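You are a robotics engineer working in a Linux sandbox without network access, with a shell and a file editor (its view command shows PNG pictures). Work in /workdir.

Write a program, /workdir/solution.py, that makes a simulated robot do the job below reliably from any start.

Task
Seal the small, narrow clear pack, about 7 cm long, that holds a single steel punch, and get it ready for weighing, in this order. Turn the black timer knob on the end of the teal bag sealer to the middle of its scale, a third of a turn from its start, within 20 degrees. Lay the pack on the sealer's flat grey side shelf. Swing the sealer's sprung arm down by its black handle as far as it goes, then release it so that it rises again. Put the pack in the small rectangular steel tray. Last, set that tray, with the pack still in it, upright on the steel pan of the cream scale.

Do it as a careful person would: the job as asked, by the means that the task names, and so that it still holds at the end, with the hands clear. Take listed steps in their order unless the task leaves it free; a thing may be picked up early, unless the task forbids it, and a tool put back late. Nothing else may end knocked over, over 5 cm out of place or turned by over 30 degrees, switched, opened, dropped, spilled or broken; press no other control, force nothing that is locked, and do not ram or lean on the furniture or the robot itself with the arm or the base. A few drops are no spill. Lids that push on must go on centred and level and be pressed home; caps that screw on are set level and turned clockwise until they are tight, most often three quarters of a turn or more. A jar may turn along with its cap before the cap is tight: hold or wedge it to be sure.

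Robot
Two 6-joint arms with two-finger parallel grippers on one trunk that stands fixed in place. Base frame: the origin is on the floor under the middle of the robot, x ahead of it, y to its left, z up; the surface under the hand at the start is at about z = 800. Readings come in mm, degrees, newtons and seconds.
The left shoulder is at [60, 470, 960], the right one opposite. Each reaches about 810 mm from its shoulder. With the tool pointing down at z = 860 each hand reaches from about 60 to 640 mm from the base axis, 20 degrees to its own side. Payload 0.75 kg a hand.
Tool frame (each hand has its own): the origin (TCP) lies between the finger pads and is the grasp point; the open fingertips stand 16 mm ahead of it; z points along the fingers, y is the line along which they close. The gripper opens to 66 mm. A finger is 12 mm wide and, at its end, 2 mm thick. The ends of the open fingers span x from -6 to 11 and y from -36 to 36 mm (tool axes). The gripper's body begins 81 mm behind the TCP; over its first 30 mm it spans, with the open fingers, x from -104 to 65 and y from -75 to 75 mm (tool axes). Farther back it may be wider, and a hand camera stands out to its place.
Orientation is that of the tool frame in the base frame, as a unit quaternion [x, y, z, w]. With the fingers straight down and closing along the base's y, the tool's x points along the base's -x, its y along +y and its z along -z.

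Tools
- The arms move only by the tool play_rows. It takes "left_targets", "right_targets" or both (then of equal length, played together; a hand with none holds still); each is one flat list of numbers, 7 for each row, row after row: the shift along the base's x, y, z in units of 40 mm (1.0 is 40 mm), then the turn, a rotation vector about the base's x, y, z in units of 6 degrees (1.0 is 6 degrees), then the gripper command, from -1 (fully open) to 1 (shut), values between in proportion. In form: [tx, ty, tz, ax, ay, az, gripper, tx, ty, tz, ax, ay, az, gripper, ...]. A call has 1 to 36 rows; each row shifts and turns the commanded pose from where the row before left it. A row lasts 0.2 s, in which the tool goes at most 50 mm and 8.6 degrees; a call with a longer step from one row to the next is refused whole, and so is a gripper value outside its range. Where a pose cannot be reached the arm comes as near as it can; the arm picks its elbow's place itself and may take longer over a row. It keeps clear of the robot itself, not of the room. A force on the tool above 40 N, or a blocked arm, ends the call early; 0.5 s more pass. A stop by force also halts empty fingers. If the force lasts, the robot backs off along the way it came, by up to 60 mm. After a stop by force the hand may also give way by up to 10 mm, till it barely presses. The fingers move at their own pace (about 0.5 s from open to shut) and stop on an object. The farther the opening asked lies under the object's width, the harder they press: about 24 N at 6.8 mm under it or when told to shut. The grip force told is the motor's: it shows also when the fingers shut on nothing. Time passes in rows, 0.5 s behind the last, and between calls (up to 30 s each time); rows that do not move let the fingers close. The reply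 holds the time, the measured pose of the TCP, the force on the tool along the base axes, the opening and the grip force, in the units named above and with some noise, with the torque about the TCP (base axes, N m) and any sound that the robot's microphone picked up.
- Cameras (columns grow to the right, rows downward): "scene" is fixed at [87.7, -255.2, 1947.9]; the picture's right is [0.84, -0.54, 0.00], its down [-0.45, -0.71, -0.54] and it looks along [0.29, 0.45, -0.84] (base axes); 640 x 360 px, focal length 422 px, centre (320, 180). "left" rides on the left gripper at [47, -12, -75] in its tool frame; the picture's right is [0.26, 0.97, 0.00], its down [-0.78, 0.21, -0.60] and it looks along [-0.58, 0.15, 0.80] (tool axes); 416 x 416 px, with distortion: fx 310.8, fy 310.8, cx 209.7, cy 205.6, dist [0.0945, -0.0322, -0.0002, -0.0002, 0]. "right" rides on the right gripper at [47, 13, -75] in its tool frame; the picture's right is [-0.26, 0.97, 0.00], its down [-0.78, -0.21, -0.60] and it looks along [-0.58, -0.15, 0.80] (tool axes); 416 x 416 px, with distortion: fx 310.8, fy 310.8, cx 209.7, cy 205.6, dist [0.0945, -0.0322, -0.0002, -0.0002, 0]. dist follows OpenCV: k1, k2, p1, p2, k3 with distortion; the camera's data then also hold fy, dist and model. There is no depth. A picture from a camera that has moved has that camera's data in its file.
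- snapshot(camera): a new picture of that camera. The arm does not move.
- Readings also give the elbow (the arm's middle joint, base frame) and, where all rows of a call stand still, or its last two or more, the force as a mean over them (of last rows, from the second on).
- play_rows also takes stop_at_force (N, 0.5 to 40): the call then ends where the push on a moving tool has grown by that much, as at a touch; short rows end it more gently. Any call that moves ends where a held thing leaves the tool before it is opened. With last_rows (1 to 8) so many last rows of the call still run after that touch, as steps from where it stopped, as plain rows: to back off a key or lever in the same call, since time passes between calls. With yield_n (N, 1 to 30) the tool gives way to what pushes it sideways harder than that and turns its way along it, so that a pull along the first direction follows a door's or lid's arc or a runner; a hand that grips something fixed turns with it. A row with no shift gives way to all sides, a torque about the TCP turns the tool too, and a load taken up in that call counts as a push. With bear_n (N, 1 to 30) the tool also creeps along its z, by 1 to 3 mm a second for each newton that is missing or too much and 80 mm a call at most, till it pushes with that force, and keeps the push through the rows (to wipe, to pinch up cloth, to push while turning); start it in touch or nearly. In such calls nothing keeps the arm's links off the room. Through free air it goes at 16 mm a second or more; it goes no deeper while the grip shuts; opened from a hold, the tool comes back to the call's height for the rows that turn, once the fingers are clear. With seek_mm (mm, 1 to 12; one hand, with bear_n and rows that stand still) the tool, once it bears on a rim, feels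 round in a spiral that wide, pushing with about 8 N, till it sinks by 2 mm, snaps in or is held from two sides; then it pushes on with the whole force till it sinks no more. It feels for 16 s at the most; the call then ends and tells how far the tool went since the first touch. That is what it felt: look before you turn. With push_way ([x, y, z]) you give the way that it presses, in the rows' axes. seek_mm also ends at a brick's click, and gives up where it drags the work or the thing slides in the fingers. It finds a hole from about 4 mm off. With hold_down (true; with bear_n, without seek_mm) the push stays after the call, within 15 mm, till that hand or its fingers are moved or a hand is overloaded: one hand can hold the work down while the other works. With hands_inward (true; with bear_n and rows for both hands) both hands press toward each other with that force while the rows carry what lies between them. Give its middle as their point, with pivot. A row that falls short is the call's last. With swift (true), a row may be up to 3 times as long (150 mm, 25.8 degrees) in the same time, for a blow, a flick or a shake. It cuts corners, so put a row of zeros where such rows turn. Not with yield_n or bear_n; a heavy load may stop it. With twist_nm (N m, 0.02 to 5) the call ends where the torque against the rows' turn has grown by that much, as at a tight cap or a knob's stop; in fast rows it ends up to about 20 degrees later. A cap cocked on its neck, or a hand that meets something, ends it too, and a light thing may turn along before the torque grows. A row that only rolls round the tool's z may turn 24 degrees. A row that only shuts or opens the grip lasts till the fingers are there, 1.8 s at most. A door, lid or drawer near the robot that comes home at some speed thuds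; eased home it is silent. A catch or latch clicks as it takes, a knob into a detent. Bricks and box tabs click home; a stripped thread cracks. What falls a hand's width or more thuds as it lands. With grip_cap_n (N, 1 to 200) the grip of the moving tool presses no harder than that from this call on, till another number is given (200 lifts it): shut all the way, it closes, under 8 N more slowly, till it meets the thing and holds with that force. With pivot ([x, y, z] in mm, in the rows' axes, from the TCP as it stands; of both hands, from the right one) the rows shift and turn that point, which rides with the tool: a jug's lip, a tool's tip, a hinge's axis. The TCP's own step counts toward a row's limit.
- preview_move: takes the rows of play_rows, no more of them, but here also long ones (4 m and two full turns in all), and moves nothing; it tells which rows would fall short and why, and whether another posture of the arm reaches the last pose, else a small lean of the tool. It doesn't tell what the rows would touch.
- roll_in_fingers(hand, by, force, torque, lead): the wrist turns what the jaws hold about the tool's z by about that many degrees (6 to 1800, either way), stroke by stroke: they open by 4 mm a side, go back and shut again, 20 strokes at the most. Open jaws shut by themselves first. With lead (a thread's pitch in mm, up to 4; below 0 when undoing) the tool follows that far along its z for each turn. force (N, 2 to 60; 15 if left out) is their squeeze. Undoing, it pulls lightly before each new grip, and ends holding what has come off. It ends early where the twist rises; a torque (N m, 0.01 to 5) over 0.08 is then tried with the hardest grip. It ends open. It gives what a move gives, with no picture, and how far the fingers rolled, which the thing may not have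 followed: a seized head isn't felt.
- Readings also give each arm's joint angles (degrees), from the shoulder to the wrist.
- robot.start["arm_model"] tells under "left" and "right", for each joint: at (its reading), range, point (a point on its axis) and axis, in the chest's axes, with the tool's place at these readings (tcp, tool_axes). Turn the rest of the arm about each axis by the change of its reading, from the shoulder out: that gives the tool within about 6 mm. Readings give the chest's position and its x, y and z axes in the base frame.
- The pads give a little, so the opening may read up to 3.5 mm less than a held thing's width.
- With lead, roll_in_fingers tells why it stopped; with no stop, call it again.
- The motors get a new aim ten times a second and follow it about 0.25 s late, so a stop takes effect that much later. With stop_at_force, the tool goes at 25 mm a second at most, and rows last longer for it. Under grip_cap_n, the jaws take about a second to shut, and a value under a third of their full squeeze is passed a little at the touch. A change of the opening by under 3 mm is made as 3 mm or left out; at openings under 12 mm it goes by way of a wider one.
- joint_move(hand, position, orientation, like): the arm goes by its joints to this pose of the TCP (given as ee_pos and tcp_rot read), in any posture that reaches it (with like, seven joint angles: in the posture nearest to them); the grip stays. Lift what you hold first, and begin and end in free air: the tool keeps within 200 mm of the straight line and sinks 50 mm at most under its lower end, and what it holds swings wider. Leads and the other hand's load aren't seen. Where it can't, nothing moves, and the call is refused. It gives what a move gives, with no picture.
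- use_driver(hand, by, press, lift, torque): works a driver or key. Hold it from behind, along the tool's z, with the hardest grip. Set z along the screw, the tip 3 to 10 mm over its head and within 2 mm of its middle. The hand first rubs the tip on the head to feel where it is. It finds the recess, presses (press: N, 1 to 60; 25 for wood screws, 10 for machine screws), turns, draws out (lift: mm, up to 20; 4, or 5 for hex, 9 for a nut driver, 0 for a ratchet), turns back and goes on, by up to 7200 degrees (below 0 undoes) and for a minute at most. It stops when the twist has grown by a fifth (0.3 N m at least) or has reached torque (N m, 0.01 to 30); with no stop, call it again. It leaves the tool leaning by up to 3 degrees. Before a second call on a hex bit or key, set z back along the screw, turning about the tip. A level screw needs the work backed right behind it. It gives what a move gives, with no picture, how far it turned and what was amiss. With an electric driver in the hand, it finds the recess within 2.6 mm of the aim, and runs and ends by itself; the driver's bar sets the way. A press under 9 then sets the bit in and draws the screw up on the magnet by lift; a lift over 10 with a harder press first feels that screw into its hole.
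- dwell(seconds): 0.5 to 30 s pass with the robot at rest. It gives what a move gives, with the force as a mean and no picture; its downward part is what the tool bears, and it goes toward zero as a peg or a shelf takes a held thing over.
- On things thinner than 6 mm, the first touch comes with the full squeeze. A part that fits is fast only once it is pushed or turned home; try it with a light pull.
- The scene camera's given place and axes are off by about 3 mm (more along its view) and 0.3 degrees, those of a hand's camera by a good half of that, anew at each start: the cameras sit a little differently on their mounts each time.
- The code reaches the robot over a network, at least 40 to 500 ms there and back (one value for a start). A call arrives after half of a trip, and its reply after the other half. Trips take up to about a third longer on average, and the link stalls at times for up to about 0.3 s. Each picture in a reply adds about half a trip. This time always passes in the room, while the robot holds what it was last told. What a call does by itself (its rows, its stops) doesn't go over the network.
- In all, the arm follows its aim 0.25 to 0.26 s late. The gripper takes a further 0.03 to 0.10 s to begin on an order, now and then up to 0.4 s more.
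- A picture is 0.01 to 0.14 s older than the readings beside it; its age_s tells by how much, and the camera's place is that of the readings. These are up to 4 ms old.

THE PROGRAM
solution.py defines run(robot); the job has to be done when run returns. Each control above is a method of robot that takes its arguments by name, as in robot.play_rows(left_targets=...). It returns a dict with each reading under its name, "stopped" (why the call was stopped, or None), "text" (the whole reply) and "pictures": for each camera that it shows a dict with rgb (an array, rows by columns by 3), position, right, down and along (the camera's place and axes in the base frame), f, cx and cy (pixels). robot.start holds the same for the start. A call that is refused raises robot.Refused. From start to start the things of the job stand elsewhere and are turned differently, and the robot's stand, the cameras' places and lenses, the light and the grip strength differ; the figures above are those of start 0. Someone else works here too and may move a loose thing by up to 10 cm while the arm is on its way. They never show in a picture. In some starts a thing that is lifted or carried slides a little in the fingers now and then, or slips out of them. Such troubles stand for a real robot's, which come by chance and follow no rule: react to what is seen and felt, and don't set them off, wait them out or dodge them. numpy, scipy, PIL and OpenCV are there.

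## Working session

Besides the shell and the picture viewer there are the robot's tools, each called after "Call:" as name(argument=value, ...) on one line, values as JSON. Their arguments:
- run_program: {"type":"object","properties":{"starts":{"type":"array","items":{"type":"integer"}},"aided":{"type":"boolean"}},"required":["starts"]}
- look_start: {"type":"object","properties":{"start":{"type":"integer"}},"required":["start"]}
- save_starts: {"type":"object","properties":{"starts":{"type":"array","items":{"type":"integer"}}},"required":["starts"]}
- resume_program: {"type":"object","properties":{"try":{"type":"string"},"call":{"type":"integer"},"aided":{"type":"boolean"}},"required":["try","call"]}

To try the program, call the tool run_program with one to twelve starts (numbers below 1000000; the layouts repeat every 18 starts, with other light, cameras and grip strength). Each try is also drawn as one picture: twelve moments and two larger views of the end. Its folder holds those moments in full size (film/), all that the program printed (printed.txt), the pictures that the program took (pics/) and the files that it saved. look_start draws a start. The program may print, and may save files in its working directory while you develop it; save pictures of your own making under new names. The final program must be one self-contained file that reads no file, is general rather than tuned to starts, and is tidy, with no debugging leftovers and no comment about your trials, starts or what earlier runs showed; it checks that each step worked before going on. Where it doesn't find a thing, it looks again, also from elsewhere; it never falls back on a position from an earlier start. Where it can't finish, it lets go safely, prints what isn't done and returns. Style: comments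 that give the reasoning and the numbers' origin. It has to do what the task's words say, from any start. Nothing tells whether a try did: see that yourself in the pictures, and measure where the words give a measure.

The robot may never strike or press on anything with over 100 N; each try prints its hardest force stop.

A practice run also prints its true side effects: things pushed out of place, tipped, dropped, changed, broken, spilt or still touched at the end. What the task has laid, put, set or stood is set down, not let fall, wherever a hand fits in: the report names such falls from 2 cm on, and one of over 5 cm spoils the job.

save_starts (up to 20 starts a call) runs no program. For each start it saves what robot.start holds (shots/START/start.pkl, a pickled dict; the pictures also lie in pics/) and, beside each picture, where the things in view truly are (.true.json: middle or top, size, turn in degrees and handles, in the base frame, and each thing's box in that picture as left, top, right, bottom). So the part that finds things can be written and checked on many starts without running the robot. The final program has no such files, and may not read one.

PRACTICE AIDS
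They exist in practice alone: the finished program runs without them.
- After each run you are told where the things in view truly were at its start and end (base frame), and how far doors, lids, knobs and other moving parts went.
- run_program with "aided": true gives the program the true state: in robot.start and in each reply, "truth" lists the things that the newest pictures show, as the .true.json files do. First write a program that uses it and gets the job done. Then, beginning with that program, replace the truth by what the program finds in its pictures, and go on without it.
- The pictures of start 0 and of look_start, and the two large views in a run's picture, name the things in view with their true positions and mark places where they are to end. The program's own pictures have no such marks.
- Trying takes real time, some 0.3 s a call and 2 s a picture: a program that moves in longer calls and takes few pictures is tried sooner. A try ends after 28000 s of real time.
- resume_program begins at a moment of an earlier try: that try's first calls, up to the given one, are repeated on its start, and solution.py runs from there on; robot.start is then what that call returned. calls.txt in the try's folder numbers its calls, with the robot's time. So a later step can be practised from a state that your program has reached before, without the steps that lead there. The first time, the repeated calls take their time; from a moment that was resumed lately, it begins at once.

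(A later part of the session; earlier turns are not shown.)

```bash
cd /workdir; ls -R runs/003_start0; cat runs/003_start0/printed.txt | cut -c1-400; cat runs/003_start0/calls.txt | cut -c1-200 | head -20
```

```text
runs/003_start0:
calls.txt
film
film.png
pics
printed.txt
solution.py

runs/003_start0/film:
00_0s.png
01_7s.png
02_12s.png
03_18s.png
04_23s.png
05_29s.png
06_29s.png
07_35s.png
08_40s.png
09_46s.png
10_52s.png
11_55s.png

runs/003_start0/pics:
000_left.json
000_left.png
000_right.json
000_right.png
000_scene.json
000_scene.png
043_right.json
043_right.png
048_right.json
048_right.png
/workdir/runs/003_start0 ['.link', 'solution.py', 'printed.txt', 'pics'] ['Refused', 'start']
[{'name': 'sealing time dial', 'centre': [371.0, 400.0, 833.0], 'handles': [[370.0, 400.0, 833.0]], 'moves': 'turns', 'axis': [1.0, 0.0, 0.0], 'pivot': [379.0, 400.0, 833.0], 'now': 0.0, 'shut_open': [0.0, 240.0]}, {'name': 'wrapped punch', 'centre': [485.0, 154.0, 808.0], 'size': [31.0, 74.0, 24.0], 'yaw': 67.0, 'tilt': 47, 'foot_top_z': [785.0, 830.0]}, {'name': 'sealer tray', 'top': [560.0, 348
play_rows (**given) None
snapshot (**given) None
joint_move (**given) None
dwell (**given) None
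preview_move (**given) None
start 0.0 None [300.1, -470.6, 1158.5] [0.0, 1.0, -0.001, -0.003] [-0.7, -0.2, -0.4] 66.0 [-0.1, -19.3, 0.0, 90.8, -0.1, 108.9, -0.1] ['scene', 'right', 'left']
== still None [] ['stopped', 'clock', 'left_ee_pos', 'left_tcp_rot', 'left_wrist_force', 'left_mean force', 'left_wrist_torque', 'left_grip_width', 'left_gripper_force', 'left_joint angles', 'left_elbow', 'right_ee_pos', 'right_tcp_rot', 'right_wrist_force', 'right_mean force', 'right_wrist_torque', 'right_grip_width', 'right_gripper_force', 'right_joint angles', 'right_elbow', "right joints allow
clock: 1.2
left_ee_pos: [259.2, 401.5, 1223.3]
left_tcp_rot: [0.0, 1.0, 0.003, -0.002]
left_wrist_force: [-0.9, -1.2, 0.9]
left_mean force: [-0.89, -0.86, -0.17]
left_wrist_torque: [0.07, -0.04, 0.07]
left_grip_width: 66.0
left_gripper_force: 0.1
left_joint angles: [19.1, -19.1, 0.0, 76.8, -0.2, 122.6, 18.9]
left_elbow: [21.0, 483.9, 1263.2]
right_ee_pos: [300.2, -470.6, 1158.6]
right_tcp_rot: [0.0, 1.0, -0.001, -0.003]
right_wrist_force: [-1.9, 0.8, -2.6]
right_mean force: [-1.36, 0.71, -1.74]
right_wrist_torque: [-0.07, 0.02, -0.04]
right_grip_width: 66.0
right_gripper_force: 0.0
right_joint angles: [-0.1, -19.3, 0.0, 90.8, -0.1, 108.9, -0.1]
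right_elbow: [16.9, -470.1, 1263.2]
right joints allow a turn about the tool's z of: [170.0, -170.0]
chest position: [-0.1, 0.2, 959.8]
chest axes: [[1.0, 0.0, 0.0], [0.0, 1.0, 0.0], [0.0, 0.0, 1.0]]
still 2.4 None [300.2, -470.6, 1158.6] [0.0, 1.0, -0.001, -0.003] [-1.8, 0.8, -1.9] 66.0 [-0.1, -19.3, 0.0, 90.8, -0.1, 108.9, -0.1] []
still 3.6 None [300.2, -470.6, 1158.6] [0.0, 1.0, -0.001, -0.003] [-1.4, 0.3, -0.8] 66.0 [-0.1, -19.3, 0.0, 90.8, -0.1, 108.9, -0.1] []
still 4.8 None [300.2, -470.6, 1158.7] [0.0, 1.0, -0.001, -0.003] [-1.1, 0.7, -0.8] 66.0 [-0.1, -19.3, 0.0, 90.8, -0.1, 108.9, -0.1] []
+160,160 7.1 None [459.1, -312.0, 1156.4] [0.0, 1.0, -0.002, -0.003] [-21.8, -10.1, -19.4] 66.0 [21.6, 21.2, 0.0, 41.3, -0.1, 117.9, 21.5] []
dwell 8.9 None [460.1, -311.4, 1156.2] [-0.001, 1.0, -0.002, -0.003] [-22.3, -10.1, -17.6] 66.0 [21.7, 21.6, 0.0, 40.8, -0.1, 118.0, 21.5] []
still 10.0 None [460.1, -311.3, 1156.4] [-0.001, 1.0, -0.002, -0.003] [-19.9, -8.5, -16.3] 66.0 [21.7, 21.6, 0.0, 40.7, -0.1, 118.1, 21.5] []
still 11.2 None [460.2, -311.3, 1156.4] [-0.001, 1.0, -0.002, -0.003] [-15.5, -7.1, -12.0] 66.0 [21.7, 21.6, 0.0, 40.7, -0.1, 118.1, 21.5] []
still 12.3 None [460.2, -311.2, 1156.3] [-0.001, 1.0, -0.002, -0.003] [-7.3, -2.5, -3.8] 66.0 [21.7, 21.6, 0.0, 40.7, -0.1, 118.0, 21.5] []
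-160z 14.7 None [460.5, -310.8, 989.1] [0.0, 1.0, -0.006, -0.012] [15.8, 5.5, 4.3] 66.0 [21.7, 16.0, 0.0, 82.3, -0.1, 83.3, 21.6] []
+2z 15.7 None [460.2, -310.7, 988.3] [0.0, 1.0, -0.006, -0.012] [12.4, 4.6, -0.1] 66.0 [21.7, 15.9, 0.0, 82.6, -0.1, 83.1, 21.6] []
+2z 16.6 None [459.4, -311.2, 988.3] [0.0, 1.0, -0.007, -0.015] [1.5, 1.0, -5.3] 66.0 [21.7, 15.9, 0.0, 82.5, -0.1, 83.4, 21.6] []
+2z 17.6 None [458.3, -311.7, 988.6] [0.0, 1.0, -0.008, -0.018] [-3.3, -2.1, -9.1] 66.0 [21.7, 15.9, 0.0, 82.5, -0.1, 83.8, 21.6] []
+2z 18.5 None [458.3, -311.5, 990.3] [0.0, 1.0, -0.008, -0.018] [-4.0, -1.6, -9.7] 66.0 [21.7, 15.9, 0.0, 82.2, -0.1, 84.1, 21.6] []
+2z 19.5 None [458.4, -311.4, 992.6] [0.0, 1.0, -0.008, -0.018] [-3.8, -1.9, -8.1] 66.0 [21.7, 15.9, 0.0, 81.8, -0.1, 84.6, 21.6] []
+2z 20.4 None [458.6, -311.5, 994.3] [0.0, 1.0, -0.008, -0.018] [-3.5, -2.8, -8.6] 66.0 [21.7, 15.9, 0.0, 81.5, -0.1, 84.9, 21.6] []
-2z 21.4 None [458.7, -311.2, 994.8] [-0.001, 1.0, -0.008, -0.018] [1.0, 0.3, -4.7] 66.0 [21.7, 15.8, 0.0, 81.4, -0.1, 84.9, 21.6] []
-2z 22.4 None [459.2, -311.0, 995.0] [-0.001, 1.0, -0.007, -0.016] [7.1, 2.6, -0.1] 66.0 [21.7, 15.8, 0.0, 81.4, -0.1, 84.8, 21.6] []
-2z 23.3 None [460.8, -310.5, 994.6] [-0.001, 1.0, -0.005, -0.012] [15.9, 5.6, 5.4] 66.0 [21.7, 15.8, 0.0, 81.5, -0.1, 84.2, 21.6] []
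-2z 24.2 None [460.6, -310.6, 993.2] [-0.001, 1.0, -0.005, -0.011] [15.3, 5.8, 3.8] 66.0 [21.8, 15.8, 0.0, 81.8, -0.1, 83.9, 21.6] []
-2z 25.2 None [460.1, -310.7, 991.1] [-0.001, 1.0, -0.005, -0.011] [15.7, 5.8, 5.6] 66.0 [21.8, 15.7, 0.0, 82.3, -0.1, 83.5, 21.6] []
-2z 26.2 None [459.6, -310.9, 989.9] [-0.001, 1.0, -0.005, -0.011] [15.9, 5.8, 5.3] 66.0 [21.8, 15.7, 0.0, 82.5, -0.1, 83.3, 21.6] []
+2y 27.1 None [459.1, -309.9, 989.6] [0.0, 1.0, -0.005, -0.011] [6.7, 2.6, 1.5] 66.0 [21.9, 15.7, 0.0, 82.6, -0.1, 83.2, 21.8] []
+2y 28.1 None [458.3, -307.9, 989.9] [0.0, 1.0, -0.005, -0.011] [0.4, -0.6, -1.7] 66.0 [22.2, 15.7, 0.0, 82.6, -0.1, 83.2, 22.1] []
+2y 29.1 None [457.8, -306.0, 990.0] [0.0, 1.0, -0.005, -0.011] [0.9, -1.1, -1.4] 66.0 [22.4, 15.7, 0.0, 82.6, -0.1, 83.2, 22.4] []
+2y 30.0 None [457.6, -305.0, 990.2] [0.0, 1.0, -0.005, -0.011] [-9.6, -5.4, -7.4] 66.0 [22.6, 15.7, 0.0, 82.5, -0.1, 83.3, 22.5] []
+2y 31.0 None [457.3, -302.9, 991.2] [0.0, 1.0, -0.005, -0.01] [-12.6, -5.9, -5.9] 66.0 [22.9, 15.7, 0.0, 82.3, -0.1, 83.3, 22.8] []
+2y 32.0 None [457.5, -301.0, 992.4] [0.0, 1.0, -0.004, -0.008] [-13.2, -7.3, -7.1] 66.0 [23.1, 15.7, 0.0, 82.1, -0.1, 83.3, 23.0] []
-2y 32.9 None [457.7, -300.9, 992.6] [0.0, 1.0, -0.004, -0.008] [-6.9, -2.5, -4.5] 66.0 [23.1, 15.7, 0.0, 82.0, -0.1, 83.3, 23.0] []
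-2y 33.9 None [458.2, -301.5, 992.5] [0.001, 1.0, -0.004, -0.007] [-0.3, 1.0, -0.7] 66.0 [23.0, 15.7, 0.0, 82.0, -0.1, 83.3, 23.0] []
-2y 34.9 None [459.1, -303.3, 992.7] [0.001, 1.0, -0.004, -0.007] [5.4, 3.1, 2.0] 66.0 [22.7, 15.7, 0.0, 82.0, -0.1, 83.3, 22.8] []
-2y 35.8 None [459.5, -305.1, 992.6] [0.001, 1.0, -0.004, -0.008] [10.7, 5.4, 4.7] 66.0 [22.5, 15.7, 0.0, 82.1, -0.1, 83.3, 22.5] []
-2y 36.8 None [459.5, -306.9, 992.0] [0.001, 1.0, -0.004, -0.008] [11.0, 4.7, 3.9] 66.0 [22.2, 15.7, 0.0, 82.2, -0.1, 83.3, 22.3] []
-2y 37.7 None [458.8, -309.2, 989.4] [0.001, 1.0, -0.005, -0.01] [15.1, 6.9, 4.2] 66.0 [22.0, 15.6, 0.0, 82.7, -0.1, 83.0, 22.1] []
{'stopped': None, 'text': 'right hand would fall short: row 1 (row 1: the arm is stretched; short by 147.0 mm and 0.0 degrees; no clear posture reaches the last pose from here)', 'right hand would fall short': 'row 1 (row 1: the arm is stretched; short by 147.0 mm and 0.0 degrees; no clear posture reaches the last pose from here)', 'truth': [{'name': 'sealing time dial', 'centre': [371.0, 400.0, 8
{'stopped': None, 'text': 'every row is in reach', 'every row is in reach': '', 'truth': [{'name': 'sealing time dial', 'centre': [371.0, 400.0, 833.0], 'handles': [[370.0, 400.0, 833.0]], 'moves': 'turns', 'axis': [1.0, 0.0, 0.0], 'pivot': [379.0, 400.0, 833.0], 'now': 0.0, 'shut_open': [0.0, 240.0]}, {'name': 'wrapped punch', 'centre': [485.0, 154.0, 808.0], 'size': [31.0, 74.0, 24.0], 'yaw': 67
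== snap None ['right'] ['stopped', 'taken', 'truth', 'pictures']
taken
== jm None [] ['stopped', 'clock', 'left_ee_pos', 'left_tcp_rot', 'left_wrist_force', 'left_wrist_torque', 'left_grip_width', 'left_gripper_force', 'left_joint angles', 'left_elbow', 'right_ee_pos', 'right_tcp_rot', 'right_wrist_force', 'right_wrist_torque', 'right_grip_width', 'right_gripper_force', 'right_joint angles', 'right_elbow', 'chest position', 'chest axes', 'truth', 'pictures']
clock: 39.9
left_ee_pos: [259.5, 401.7, 1223.1]
left_tcp_rot: [-0.001, 1.0, 0.002, -0.003]
left_wrist_force: [-0.4, -0.7, 0.7]
left_wrist_torque: [0.03, -0.01, 0.0]
left_grip_width: 66.0
left_gripper_force: 0.0
left_joint angles: [19.0, -19.0, 0.0, 76.8, -0.1, 122.6, 18.9]
left_elbow: [21.0, 482.8, 1263.1]
right_ee_pos: [398.8, -203.5, 991.8]
right_tcp_rot: [-0.002, 1.0, -0.005, -0.008]
right_wrist_force: [-12.2, -10.6, -7.3]
right_wrist_torque: [0.13, -0.35, 0.04]
right_grip_width: 66.0
right_gripper_force: 0.0
right_joint angles: [38.2, 15.5, 0.0, 82.5, 0.1, 83.1, 37.9]
right_elbow: [167.9, -385.1, 1233.1]
chest position: [-0.1, 0.2, 959.8]
chest axes: [[1.0, 0.0, 0.0], [0.0, 1.0, 0.0], [0.0, 0.0, 1.0]]
still 41.0 None [398.7, -202.7, 992.0] [-0.002, 1.0, -0.005, -0.007] [-11.4, -8.9, -6.7] 66.0 [38.2, 15.5, 0.0, 82.4, 0.1, 83.1, 38.0] []
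shut 42.4 None [398.1, -202.0, 992.3] [-0.002, 1.0, -0.005, -0.007] [-11.0, -10.7, -5.8] 0.0 [38.4, 15.5, 0.0, 82.3, 0.0, 83.2, 38.1] []
down 44.3 None [400.3, -200.6, 840.4] [-0.001, 1.0, -0.001, -0.001] [3.5, 3.1, 5.8] 0.0 [38.4, 25.7, 0.0, 97.5, 0.0, 57.0, 38.2] []
== touch stopped in row 7 (right hand): the force on the tool changed by as much as was asked; the commanded pose now lies on the row's line, as far along as the tool got [] ['stopped', 'clock', 'left_ee_pos', 'left_tcp_rot', 'left_wrist_force', 'left_wrist_torque', 'left_grip_width', 'left_gripper_force', 'left_joint angles', 'left_elbow', 'right_ee_pos', 'right_tcp_rot', 'right_wrist_force', 'ri
clock: 46.5
left_ee_pos: [259.5, 401.7, 1223.1]
left_tcp_rot: [-0.001, 1.0, 0.002, -0.003]
left_wrist_force: [-0.1, 0.3, -0.3]
left_wrist_torque: [-0.01, 0.0, 0.03]
left_grip_width: 66.0
left_gripper_force: 0.1
left_joint angles: [19.0, -19.0, 0.0, 76.8, -0.1, 122.6, 18.9]
left_elbow: [21.0, 482.8, 1263.1]
right_ee_pos: [399.9, -200.2, 815.2]
right_tcp_rot: [-0.002, 1.0, -0.001, 0.0]
right_wrist_force: [-2.0, -2.0, 0.9]
right_wrist_torque: [0.31, -0.22, 0.01]
right_grip_width: 0.0
right_gripper_force: 18.5
right_joint angles: [38.5, 28.4, 0.0, 98.7, 0.0, 53.0, 38.3]
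right_elbow: [213.1, -349.1, 1196.0]
right joints allow a turn about the tool's z of: [130.0, -210.0]
chest position: [-0.2, 0.2, 959.8]
chest axes: [[1.0, 0.0, 0.0001], [0.0, 1.0, 0.0], [-0.0001, 0.0, 1.0]]
stopped in row 7 (right hand): the force on the tool changed by as much as was asked; the commanded pose now lies on the row's line, as far along as the tool got
press 47.8 None [399.9, -200.2, 815.2] [-0.001, 1.0, -0.001, 0.0] [0.4, -0.5, 2.3] 0.0 [38.5, 28.4, 0.0, 98.7, -0.1, 53.1, 38.3] []
press 49.2 None [399.9, -200.2, 815.2] [-0.002, 1.0, -0.001, 0.0] [-0.5, -0.5, 5.4] 0.0 [38.5, 28.4, 0.0, 98.7, -0.1, 53.1, 38.4] []
press 50.5 None [400.0, -200.2, 815.2] [-0.002, 1.0, -0.001, 0.0] [0.4, -0.9, 8.3] 0.0 [38.5, 28.4, 0.0, 98.7, -0.1, 53.0, 38.4] []
press 51.9 None [400.0, -200.2, 815.2] [-0.002, 1.0, -0.001, 0.001] [-1.3, -2.2, 12.5] 0.0 [38.5, 28.4, 0.0, 98.7, -0.1, 53.0, 38.4] []
press 53.2 None [400.1, -200.2, 815.2] [-0.002, 1.0, -0.001, 0.001] [-1.7, -3.2, 16.2] 0.0 [38.5, 28.3, 0.0, 98.7, -0.2, 52.9, 38.4] []
up 54.6 None [399.0, -200.7, 910.8] [-0.002, 1.0, -0.012, -0.011] [-0.8, -1.9, -9.1] 0.0 [38.5, 20.4, 0.0, 91.1, -0.1, 70.4, 38.4] []
1 1.2 s play_rows
2 2.4 s play_rows
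3 3.6 s play_rows
4 4.8 s play_rows
5 7.1 s play_rows
6 8.9 s dwell
7 10.0 s play_rows
8 11.2 s play_rows
9 12.3 s play_rows
10 14.7 s play_rows
11 15.7 s play_rows
12 16.6 s play_rows
13 17.6 s play_rows
14 18.5 s play_rows
15 19.5 s play_rows
16 20.4 s play_rows
17 21.4 s play_rows
18 22.4 s play_rows
19 23.3 s play_rows
20 24.2 s play_rows
```

View /workdir/runs/003_start0/film.png

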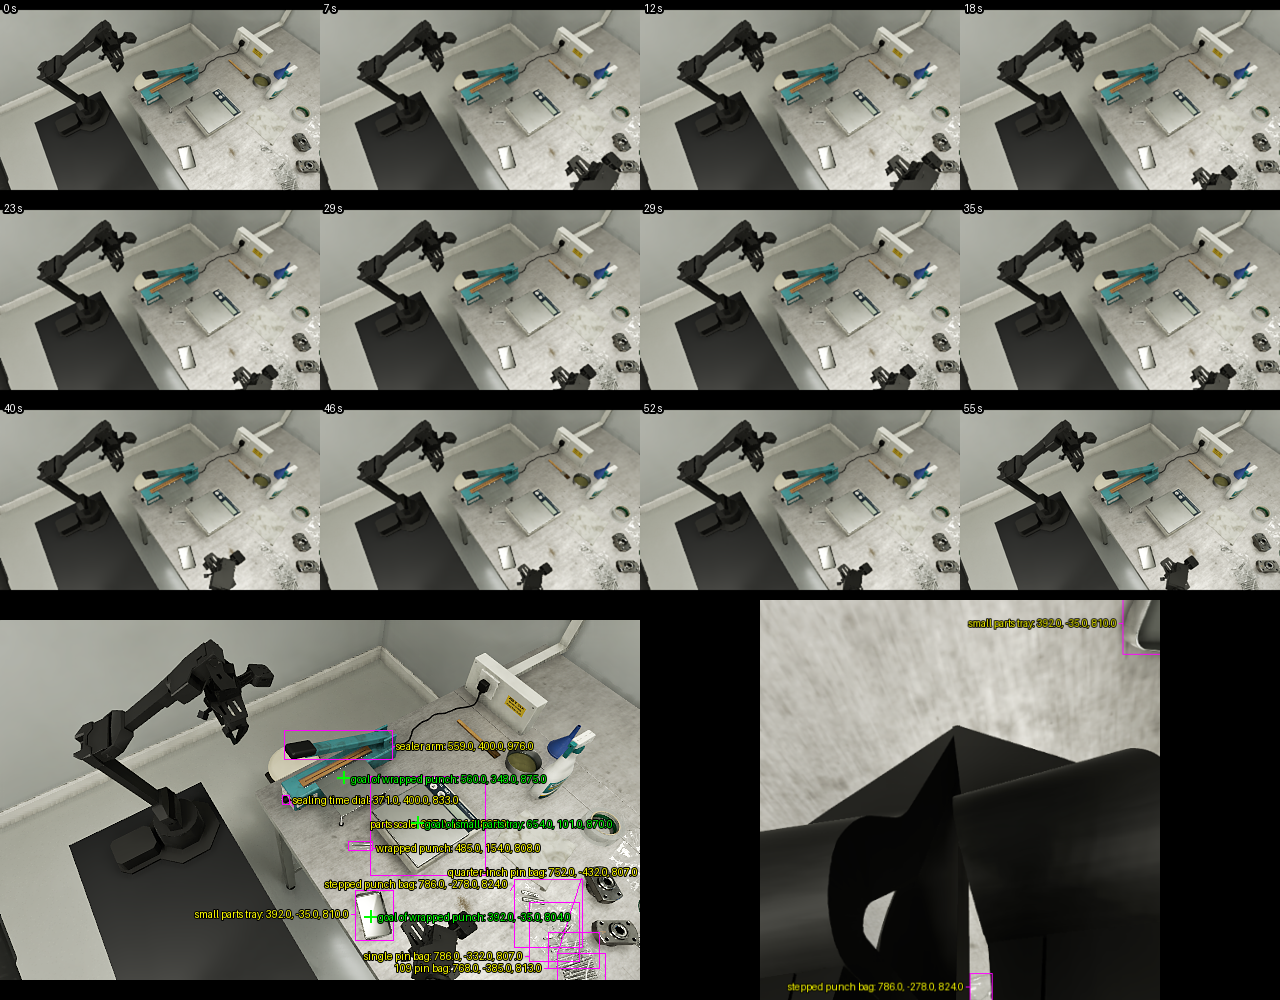

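```bash
cd /workdir; cat > dev/lib0.py <<'E'
import numpy as np, cv2, pickle
from scipy.spatial.transform import Rotation as Rot
X,Y,Z=np.eye(3)
def rot(axis,deg): return Rot.from_rotvec(np.radians(deg)*np.asarray(axis,float)).as_matrix()
def rotvec(R): return np.degrees(Rot.from_matrix(R).as_rotvec())
SH={'left':np.array([60,470,960.]),'right':np.array([60,-470,960.])}
SG={'left':-1,'right':1}
LO=np.array([-175,-104,2,-175,-105,-175.]);HI=np.array([175,70,178,175,126,175.])
def fk(hand,q):
    s=SG[hand]
    R1=rot(Z,s*q[0])@rot(Y,q[1]);e=SH[hand]+R1@[60,0,300]
    R3=R1@rot(Y,q[2]);w=e+R3@[0,0,300]
    R=R3@rot(Z,s*q[3])@rot(Y,q[4])@rot(Z,s*q[5])
    return w+R@[0,0,200],R
def ik(hand,p,R):
    s=SG[hand];d=p-200*R[:,2]-SH[hand];r=np.hypot(d[0],d[1]);L1=np.hypot(60,300);off=np.degrees(np.arctan2(60,300))
    c=(d@d-L1**2-300**2)/(2*L1*300)
    if abs(c)>1: return []
    e=np.arccos(c);a=np.arctan2(r,d[2])-np.arctan2(300*np.sin(e),L1+300*np.cos(e))
    yaw=np.degrees(np.arctan2(d[1],d[0]));q1=np.degrees(a)-off;q2=np.degrees(e)+off
    M=(rot(Z,yaw)@rot(Y,q1+q2)).T@R
    out=[]
    for sg in(1,-1):
        b=sg*np.degrees(np.arccos(np.clip(M[2,2],-1,1)))
        A=np.degrees(np.arctan2(sg*M[1,2],sg*M[0,2]));C=np.degrees(np.arctan2(sg*M[2,1],-sg*M[2,0]))
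        q=np.array([s*yaw,q1,q2,s*A,b,s*C])
        if (q>=LO).all() and (q<=HI).all(): out.append(q)
    return sorted(out,key=lambda q:abs(q[3]))
DOWN=np.diag([-1.,1,-1])
def tool(yaw,pitch=0,roll=0):
    return rot(Z,yaw)@rot(X,roll)@rot(Y,-pitch)@DOWN
LOG=[]
class Arm:
    def __init__(s,robot,hand):
        s.robot=robot;s.h=hand;s.take(robot.start);s.cp=s.p.copy();s.cR=s.R.copy();s.g=-1
    def take(s,r):
        h=s.h;s.r=r;s.p=np.array(r[h+'_ee_pos']);q=list(r[h+'_joint angles']);s.q=np.array(q[:2]+q[3:]);s.R=Rot.from_quat(r[h+'_tcp_rot']).as_matrix()
        s.f=np.array(r[h+'_wrist_force']);s.w=r[h+'_grip_width']
    def say(s,tag=''):
        print(f"{s.r['clock']:6.1f} {s.h[0]} {tag:14s} p",s.p,'err',np.round(s.p-s.cp,1),np.round(rotvec(s.R@s.cR.T),1),'f',s.f,'t',s.r[s.h+'_wrist_torque'],'w',s.w,'q',s.q,s.r['stopped'] or '', [l for l in s.r['text'].split('\n') if 'sound' in l or 'short' in l or 'hear' in l])
    def jump(s,p,R,q=None):
        p=np.array(p,float)
        if q is None: q=ik(s.h,p,R)[0]
        r=s.robot.joint_move(hand=s.h,position=p.tolist(),orientation=Rot.from_matrix(R).as_quat().tolist(),like=[*map(float,q[:2]),0.,*map(float,q[2:])])
        s.cp=p;s.cR=R;s.take(r);s.say('jump')
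    def path(s,poses,g=None,tag='path',**kw):
        if g is not None:s.g=g
        rows=[]
        for p,R in poses:
            rows+=[*((p-s.cp)/40),*(rotvec(R@s.cR.T)/6),s.g];s.cp=np.array(p,float);s.cR=R
        for i in range(0,len(rows),36*7):
            r=s.robot.play_rows(**{s.h+'_targets':[float(v) for v in rows[i:i+36*7]]},**kw);s.take(r)
            if r['stopped']:
                s.cp=s.p.copy();s.cR=s.R.copy();break
        s.say(tag)
    def line(s,p,R=None,g=None,mm=25,deg=6,still=0,tag='line',**kw):
        p=np.array(p,float);R=s.cR if R is None else R
        v=rotvec(R@s.cR.T);n=int(max(1,np.ceil(np.linalg.norm(p-s.cp)/mm),np.ceil(np.linalg.norm(v)/deg)))
        s.path([(s.cp+(p-s.cp)*k/n,rot(v,k/n)@s.cR) for k in range(1,n+1)]+[(p,R)]*still,g,tag,**kw)
    def settle(s,p,R,n=3):
        p=np.array(p,float)
        for i in range(n):
            s.line(s.cp+p-s.p,R@s.R.T@s.cR,still=1,tag='settle')
    def grip(s,mm,**kw): s.path([(s.cp,s.cR)],g=1-2*mm/66,tag='grip',**kw)
    def snap(s,tag='',cam=None):
        r=s.robot.snapshot(camera=cam or s.h);pic=r['pictures'][cam or s.h]
        LOG.append(dict(tag=tag,cam=cam or s.h,pic=pic,read={k:v for k,v in s.r.items() if k not in('pictures','truth')},truth=r.get('truth')))
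        return r
def T(r,name): return [t for t in r['truth'] if t['name']==name][0]
def save(): pickle.dump(LOG,open('log.pkl','wb'))
E
cat > dev/e1.py <<'E'
def run(robot):
    L=Arm(robot,'left');Rr=Arm(robot,'right')
    k=np.array(T(robot.start,'sealing time dial')['centre'])
    pk=np.array(T(robot.start,'wrapped punch')['centre']);tr=np.array(T(robot.start,'small parts tray')['centre'])
    try:
        L.jump(k+[-60,0,250],tool(0,10));L.snap('high')
        for pitch,back,roll in((30,120,0),(45,80,0),(45,50,0),(45,50,30),(45,50,-30),(55,50,0),(45,30,0)):
            R=tool(0,pitch,roll);p=k-back*R[:,2]
            print(pitch,back,roll,ik('left',p,R))
            try:
                L.jump(p,R);L.settle(p,R,2);L.snap(f'knob{pitch}_{back}_{roll}')
            except robot.Refused as e: print('refused',e)
        L.snap('scene','scene')
        L.jump(k+[-80,0,150],tool(0,20))
        L.jump([250,470,1150],tool(0,0))
        for o,nm in((pk,'pack'),(tr,'tray')):
            A=L if np.linalg.norm(o-SH['left'])<np.linalg.norm(o-SH['right']) else Rr
            d=o-SH[A.h];yaw=np.degrees(np.arctan2(d[1],d[0]))
            for pitch,back in((20,200),(20,120),(20,70),(40,70),(20,45)):
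                R=tool(yaw,pitch);p=o-back*R[:,2]
                try:
                    A.jump(p,R);A.settle(p,R,1);A.snap(f'{nm}{pitch}_{back}')
                except robot.Refused as e: print('refused',e)
            A.snap('scene','scene')
            A.jump(o-200*R[:,2],R)
            A.jump(SH[A.h]+[200,0,200],tool(0,0))
    finally: save()
E
cat dev/lib0.py dev/e1.py > solution.py
```

```text
(no output)
```

Call:
run_program(starts=[0,5], aided=true)

```text
start 0: the program ran to its end; ended at 82 s after 69 calls; force stops 2, the hardest at 52 N; side effects: sealer arm was not taken as far as it goes; picture: runs/004_start0/film.png
truly, at the start (base frame, mm): sealing time dial middle [371.0, 400.0, 833.0], turned to 0.0 degrees (shut 0.0, open 240.0); wrapped punch middle [485.0, 154.0, 808.0], turned 67.0 degrees; sealer tray top [560.0, 348.0, 875.0], turned -90.0 degrees; sealer arm middle [559.0, 400.0, 976.0], turned to -0.0 degrees (shut 0.0, open 22.0); parts tray top [392.0, -35.0, 804.0], turned 69.0 degrees; small parts tray middle [392.0, -35.0, 810.0], turned 69.0 degrees; scale pan top [654.0, 101.0, 870.0], turned 90.0 degrees; inspection stamp middle [450.0, -700.0, 835.0], turned -90.0 degrees
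truly, at the end (base frame, mm): sealing time dial middle [372.0, 396.0, 833.0], turned to 15.2 degrees (shut 0.0, open 240.0); wrapped punch middle [485.0, 154.0, 808.0], turned 67.0 degrees; sealer tray top [561.0, 345.0, 875.0], turned -90.0 degrees; sealer arm middle [560.0, 397.0, 976.0], turned to -0.0 degrees (shut 0.0, open 22.0); parts tray top [392.0, -35.0, 804.0], turned 69.0 degrees; small parts tray middle [392.0, -35.0, 810.0], turned 69.0 degrees; scale pan top [654.0, 101.0, 870.0], turned 90.0 degrees
truly, parts that move: sealing time dial turns from 0 (shut) to 240 (open) degrees: 0 at the start, 0 to 15.2 on the way, 15.2 at the end; sealer arm turns from 0 (shut) to 22 (open) degrees: -0 at the start, -0 to -0 on the way, -0 at the end; tare key slides from 0 (shut) to 2 (open) mm: -0 at the start, -0 to -0 on the way, -0 at the end; scale's power key slides from 0 (shut) to 2 (open) mm: -0 at the start, -0 to -0 on the way, -0 at the end
1 94.   0.  38.7 -0.4]  []
  61.0 l jump           p [432.3 193.8 979.3] err [  2.2  -1.  -16.6] [ 1.   1.1 -0.1] f [12.2 -8.6 -0.6] t [-0.26, -0.16, 0.01] w 66.0 q [36.6  9.9 94.9 -0.1 56.8 -0.2]  []
  63.0 l jump           p [ 264.9  468.8 1156.6] err [ 4.9 -1.2 -3.4] [ 0.   0.7 -0.3] f [ 9.  -1.6  6.1] t [-0.04, -0.3, 0.03] w 66.0 q [  0.4 -25.5  96.    0.  110.2   0. ]  []
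  65.0 r jump           p [350.  -92.2 994.9] err [-0.5 -2.8 -3. ] [-0.5  0.6 -0.3] f [-5.3 -6.3  0.5] t [-0.18, 0.15, 0.03] w 66.0 q [52.5 11.2 90.2  0.  59.5  0.1]  []
  66.1 r settle         p [349.  -89.8 994.2] err [-2.  -3.2 -6.8] [-1.1  0.8 -0. ] f [ -9.  -12.8  -3. ] t [-0.23, 0.26, 0.06] w 66.0 q [52.8 11.3 90.1 -0.3 59.2  0. ]  []
  67.6 r jump           p [365.7 -68.1 923.1] err [-1.4 -0.5  0.3] [-0.2 -0.2  0.2] f [1.8 3.2 6.3] t [-0.25, 0.18, -0.03] w 66.0 q [52.8 20.  91.7 -0.3 48.5 -0.1]  []
  68.8 r settle         p [366.3 -69.1 917.5] err [-2.2 -1.9 -4.9] [-0.8  0.5  0.1] f [ -9.1 -10.5  -0.6] t [0.19, -0.27, 0.03] w 66.0 q [52.6 20.6 91.7  0.1 48.5  0. ]  []
  70.3 r jump           p [373.7 -59.9 869.6] err [-3.8 -5.9 -6.2] [-1.1  1.  -0.2] f [-10.4 -14.5   2. ] t [-0.33, 0.14, 0.03] w 66.0 q [52.6 26.9 91.3  0.2 43.4  0. ]  []
  71.5 r settle         p [377.9 -53.  874.1] err [-3.3 -4.8 -7.9] [-1.3  0.7 -0.1] f [-10.8 -13.7   2. ] t [-0.26, 0.18, 0.01] w 66.0 q [52.8 27.1 90.4 -0.3 42.5  0. ]  []
  73.6 r jump           p [362.6 -73.9 843.5] err [ -2.1  -3.1 -20.1] [-2.   1.7 -0.1] f [10.5 13.  -6. ] t [-0.26, 0.24, -0.04] w 66.0 q [ 52.6  21.9 113.7   1.    7.1  -0.9]  []
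  74.8 r settle         p [364.8 -71.6 863. ] err [ -2.   -4.  -20.7] [-1.9  1.6 -0.4] f [ 8.7  9.5 -6. ] t [-0.13, 0.17, -0.08] w 66.0 q [ 52.7  19.5 114.2  -2.1   6.3   2.2]  []
  76.8 r jump           p [379.  -50.8 845.1] err [-3.7 -3.6 -7.2] [-0.6  0.4  0.1] f [-10.8 -15.6   1.9] t [0.2, -0.25, -0.01] w 66.0 q [52.8 30.5 90.5 -0.1 39.7  0.1]  []
  77.9 r settle         p [382.1 -47.4 850.8] err [-4.2 -3.7 -8.7] [-1.   0.7  0.1] f [-11.3 -15.2   0.1] t [0.18, -0.29, 0.01] w 66.0 q [52.7 30.6 89.1  0.  40.8  0. ]  []
  80.0 r jump           p [352.5 -87.5 979.1] err [  2.    1.9 -18.8] [-1.4  1.1  0. ] f [11.5 14.5  0.6] t [0.17, -0.26, 0.03] w 66.0 q [52.6 13.4 89.9  0.  58.6 -0.1]  []
  82.0 r jump           p [ 265.4 -469.7 1156.1] err [ 5.4  0.3 -3.9] [-0.1  0.7 -0.1] f [10.9  1.8  9.2] t [-0.05, -0.35, -0.05] w 66.0 q [ 2.000e-01 -2.550e+01  9.610e+01 -1.000e-01  1.101e+02  2.000e-01]  []

start 5: the program ran to its end; ended at 59 s after 69 calls; force stops 1, the hardest at 40 N; side effects: sealer arm was not taken as far as it goes; picture: runs/004_start5/film.png
truly, at the start (base frame, mm): sealing time dial middle [321.0, 200.0, 833.0], turned to 0.0 degrees (shut 0.0, open 240.0); wrapped punch middle [319.0, -29.0, 808.0], turned 158.0 degrees; sealer tray top [510.0, 148.0, 875.0], turned -90.0 degrees; sealer arm middle [509.0, 200.0, 976.0], turned to -0.0 degrees (shut 0.0, open 22.0); parts tray top [317.0, -207.0, 804.0], turned -105.0 degrees; small parts tray middle [317.0, -207.0, 810.0], turned -105.0 degrees; scale pan top [604.0, -99.0, 870.0], turned 90.0 degrees; bag sealer middle [530.0, 139.0, 857.0], turned -90.0 degrees
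truly, at the end (base frame, mm): sealing time dial middle [321.0, 200.0, 833.0], turned to 0.0 degrees (shut 0.0, open 240.0); wrapped punch middle [319.0, -29.0, 808.0], turned 158.0 degrees; sealer tray top [510.0, 148.0, 875.0], turned -90.0 degrees; sealer arm middle [509.0, 200.0, 976.0], turned to -0.0 degrees (shut 0.0, open 22.0); parts tray top [350.0, -138.0, 804.0], turned -104.0 degrees; small parts tray middle [350.0, -138.0, 810.0], turned -104.0 degrees; scale pan top [604.0, -99.0, 870.0], turned 90.0 degrees
truly, parts that move: sealing time dial turns from 0 (shut) to 240 (open) degrees: 0 at the start, 0 to 0 on the way, 0 at the end; sealer arm turns from 0 (shut) to 22 (open) degrees: -0 at the start, -0 to -0 on the way, -0 at the end; scale's power key slides from 0 (shut) to 2 (open) mm: -0 at the start, -0 to -0 on the way, -0 at the end; tare key slides from 0 (shut) to 2 (open) mm: -0 at the start, -0 to -0 on the way, -0 at the end
 [59.6  6.6 99.3  0.  55.8 -0.1]  []
  43.9 r jump           p [ 263.8 -468.9 1152. ] err [ 3.8  1.1 -8. ] [0.  1.8 0.5] f [ 1.2  1.2 -8.3] t [0.01, -0.33, 0.02] w 66.0 q [  0.3 -25.3  96.8   0.  110.3  -0.2]  []
  45.7 r jump           p [ 269.5 -257.1  999.2] err [ 0.3 -1.2  1.3] [-0.2  0.1 -0.3] f [ 0.8 -0.5  6.9] t [-0.16, 0.27, -0.01] w 66.0 q [ 45.6 -22.5 126.6  -0.3  56.2   0.3]  []
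  46.6 r settle         p [ 268.9 -255.8  997.2] err [ 0.  -1.1  0.5] [-0.   0.1 -0.1] f [ 0.  -0.5  7. ] t [-0.34, 0.21, 0.0] w 66.0 q [ 4.57e+01 -2.25e+01  1.27e+02  1.00e-01  5.54e+01 -1.00e-01]  []
  47.8 r jump           p [ 288.  -236.5  924.3] err [-0.3 -0.1  1.5] [ 0.1 -0.1  0. ] f [1.1 1.9 7.3] t [-0.2, 0.16, -0.02] w 66.0 q [ 4.56e+01 -1.11e+01  1.32e+02  1.00e-01  3.91e+01 -2.00e-01]  []
  48.7 r settle         p [ 288.1 -236.6  922.3] err [-0.5 -0.4  1.1] [ 0.2 -0.1  0.2] f [0.6 1.7 7.7] t [-0.29, 0.26, 0.01] w 66.0 q [ 4.560e+01 -1.090e+01  1.323e+02  1.000e-01  3.860e+01 -2.000e-01]  []
  49.7 r jump           p [ 300.3 -224.6  876.8] err [ 0.  -0.5  1. ] [-0.1 -0.   0.1] f [0.8 1.6 7.1] t [-0.28, 0.16, 0.05] w 66.0 q [ 4.560e+01 -2.000e+00  1.331e+02  1.000e-01  2.890e+01 -2.000e-01]  []
  50.7 r settle         p [ 300.1 -224.6  875. ] err [-0.1 -1.   0.2] [-0.2  0.1  0.2] f [ 0.3 -0.6  7.9] t [-0.29, 0.19, 0.07] w 66.0 q [ 4.560e+01 -1.700e+00  1.332e+02  1.000e-01  2.860e+01 -2.000e-01]  []
  52.1 r jump           p [ 284.  -240.   855.2] err [-1.6 -0.8 -8.4] [-1.3  1.2  0. ] f [ 8.8 10.4 -7.5] t [-0.18, 0.27, -0.03] w 66.0 q [ 45.9  -4.8 151.8   2.6  -5.3  -2.4]  []
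  53.1 r settle         p [ 285.1 -239.4  864.9] err [-2.  -1.  -7.1] [-1.1  1.  -0.1] f [  6.6   9.6 -10.7] t [0.27, -0.21, -0.02] w 66.0 q [ 45.8  -6.7 152.4   1.4  -5.9  -1.3]  []
  54.5 r jump           p [ 303.8 -222.1  849.1] err [-2.4 -4.1 -3.2] [-0.5  0.1  0. ] f [-9.2 -9.5  0.6] t [0.16, -0.26, 0.03] w 66.0 q [ 45.6   3.1 133.8  -0.7  23.5   0.5]  []
  55.4 r settle         p [ 305.6 -217.5  852.1] err [-3.1 -3.6 -3.4] [-0.6  0.5 -0.1] f [-9.3 -8.6 -0.5] t [0.18, -0.29, 0.03] w 66.0 q [ 45.6   3.3 132.7   0.6  24.5  -0.3]  []
  56.9 r jump           p [ 266.7 -257.1  984.9] err [ -2.5  -1.2 -13. ] [-1.3  1.7  0.2] f [ -0.2   1.  -10.1] t [0.27, -0.1, -0.02] w 66.0 q [ 45.6 -21.  127.7   0.5  55.4  -0.4]  []
  58.7 r jump           p [ 263.5 -470.1 1151.9] err [ 3.5 -0.1 -8.1] [0.  1.7 0.2] f [ 2.4  1.2 -9.2] t [-0.09, -0.34, -0.07] w 66.0 q [  0.  -25.4  97.    0.  110.2  -0.3]  []
```

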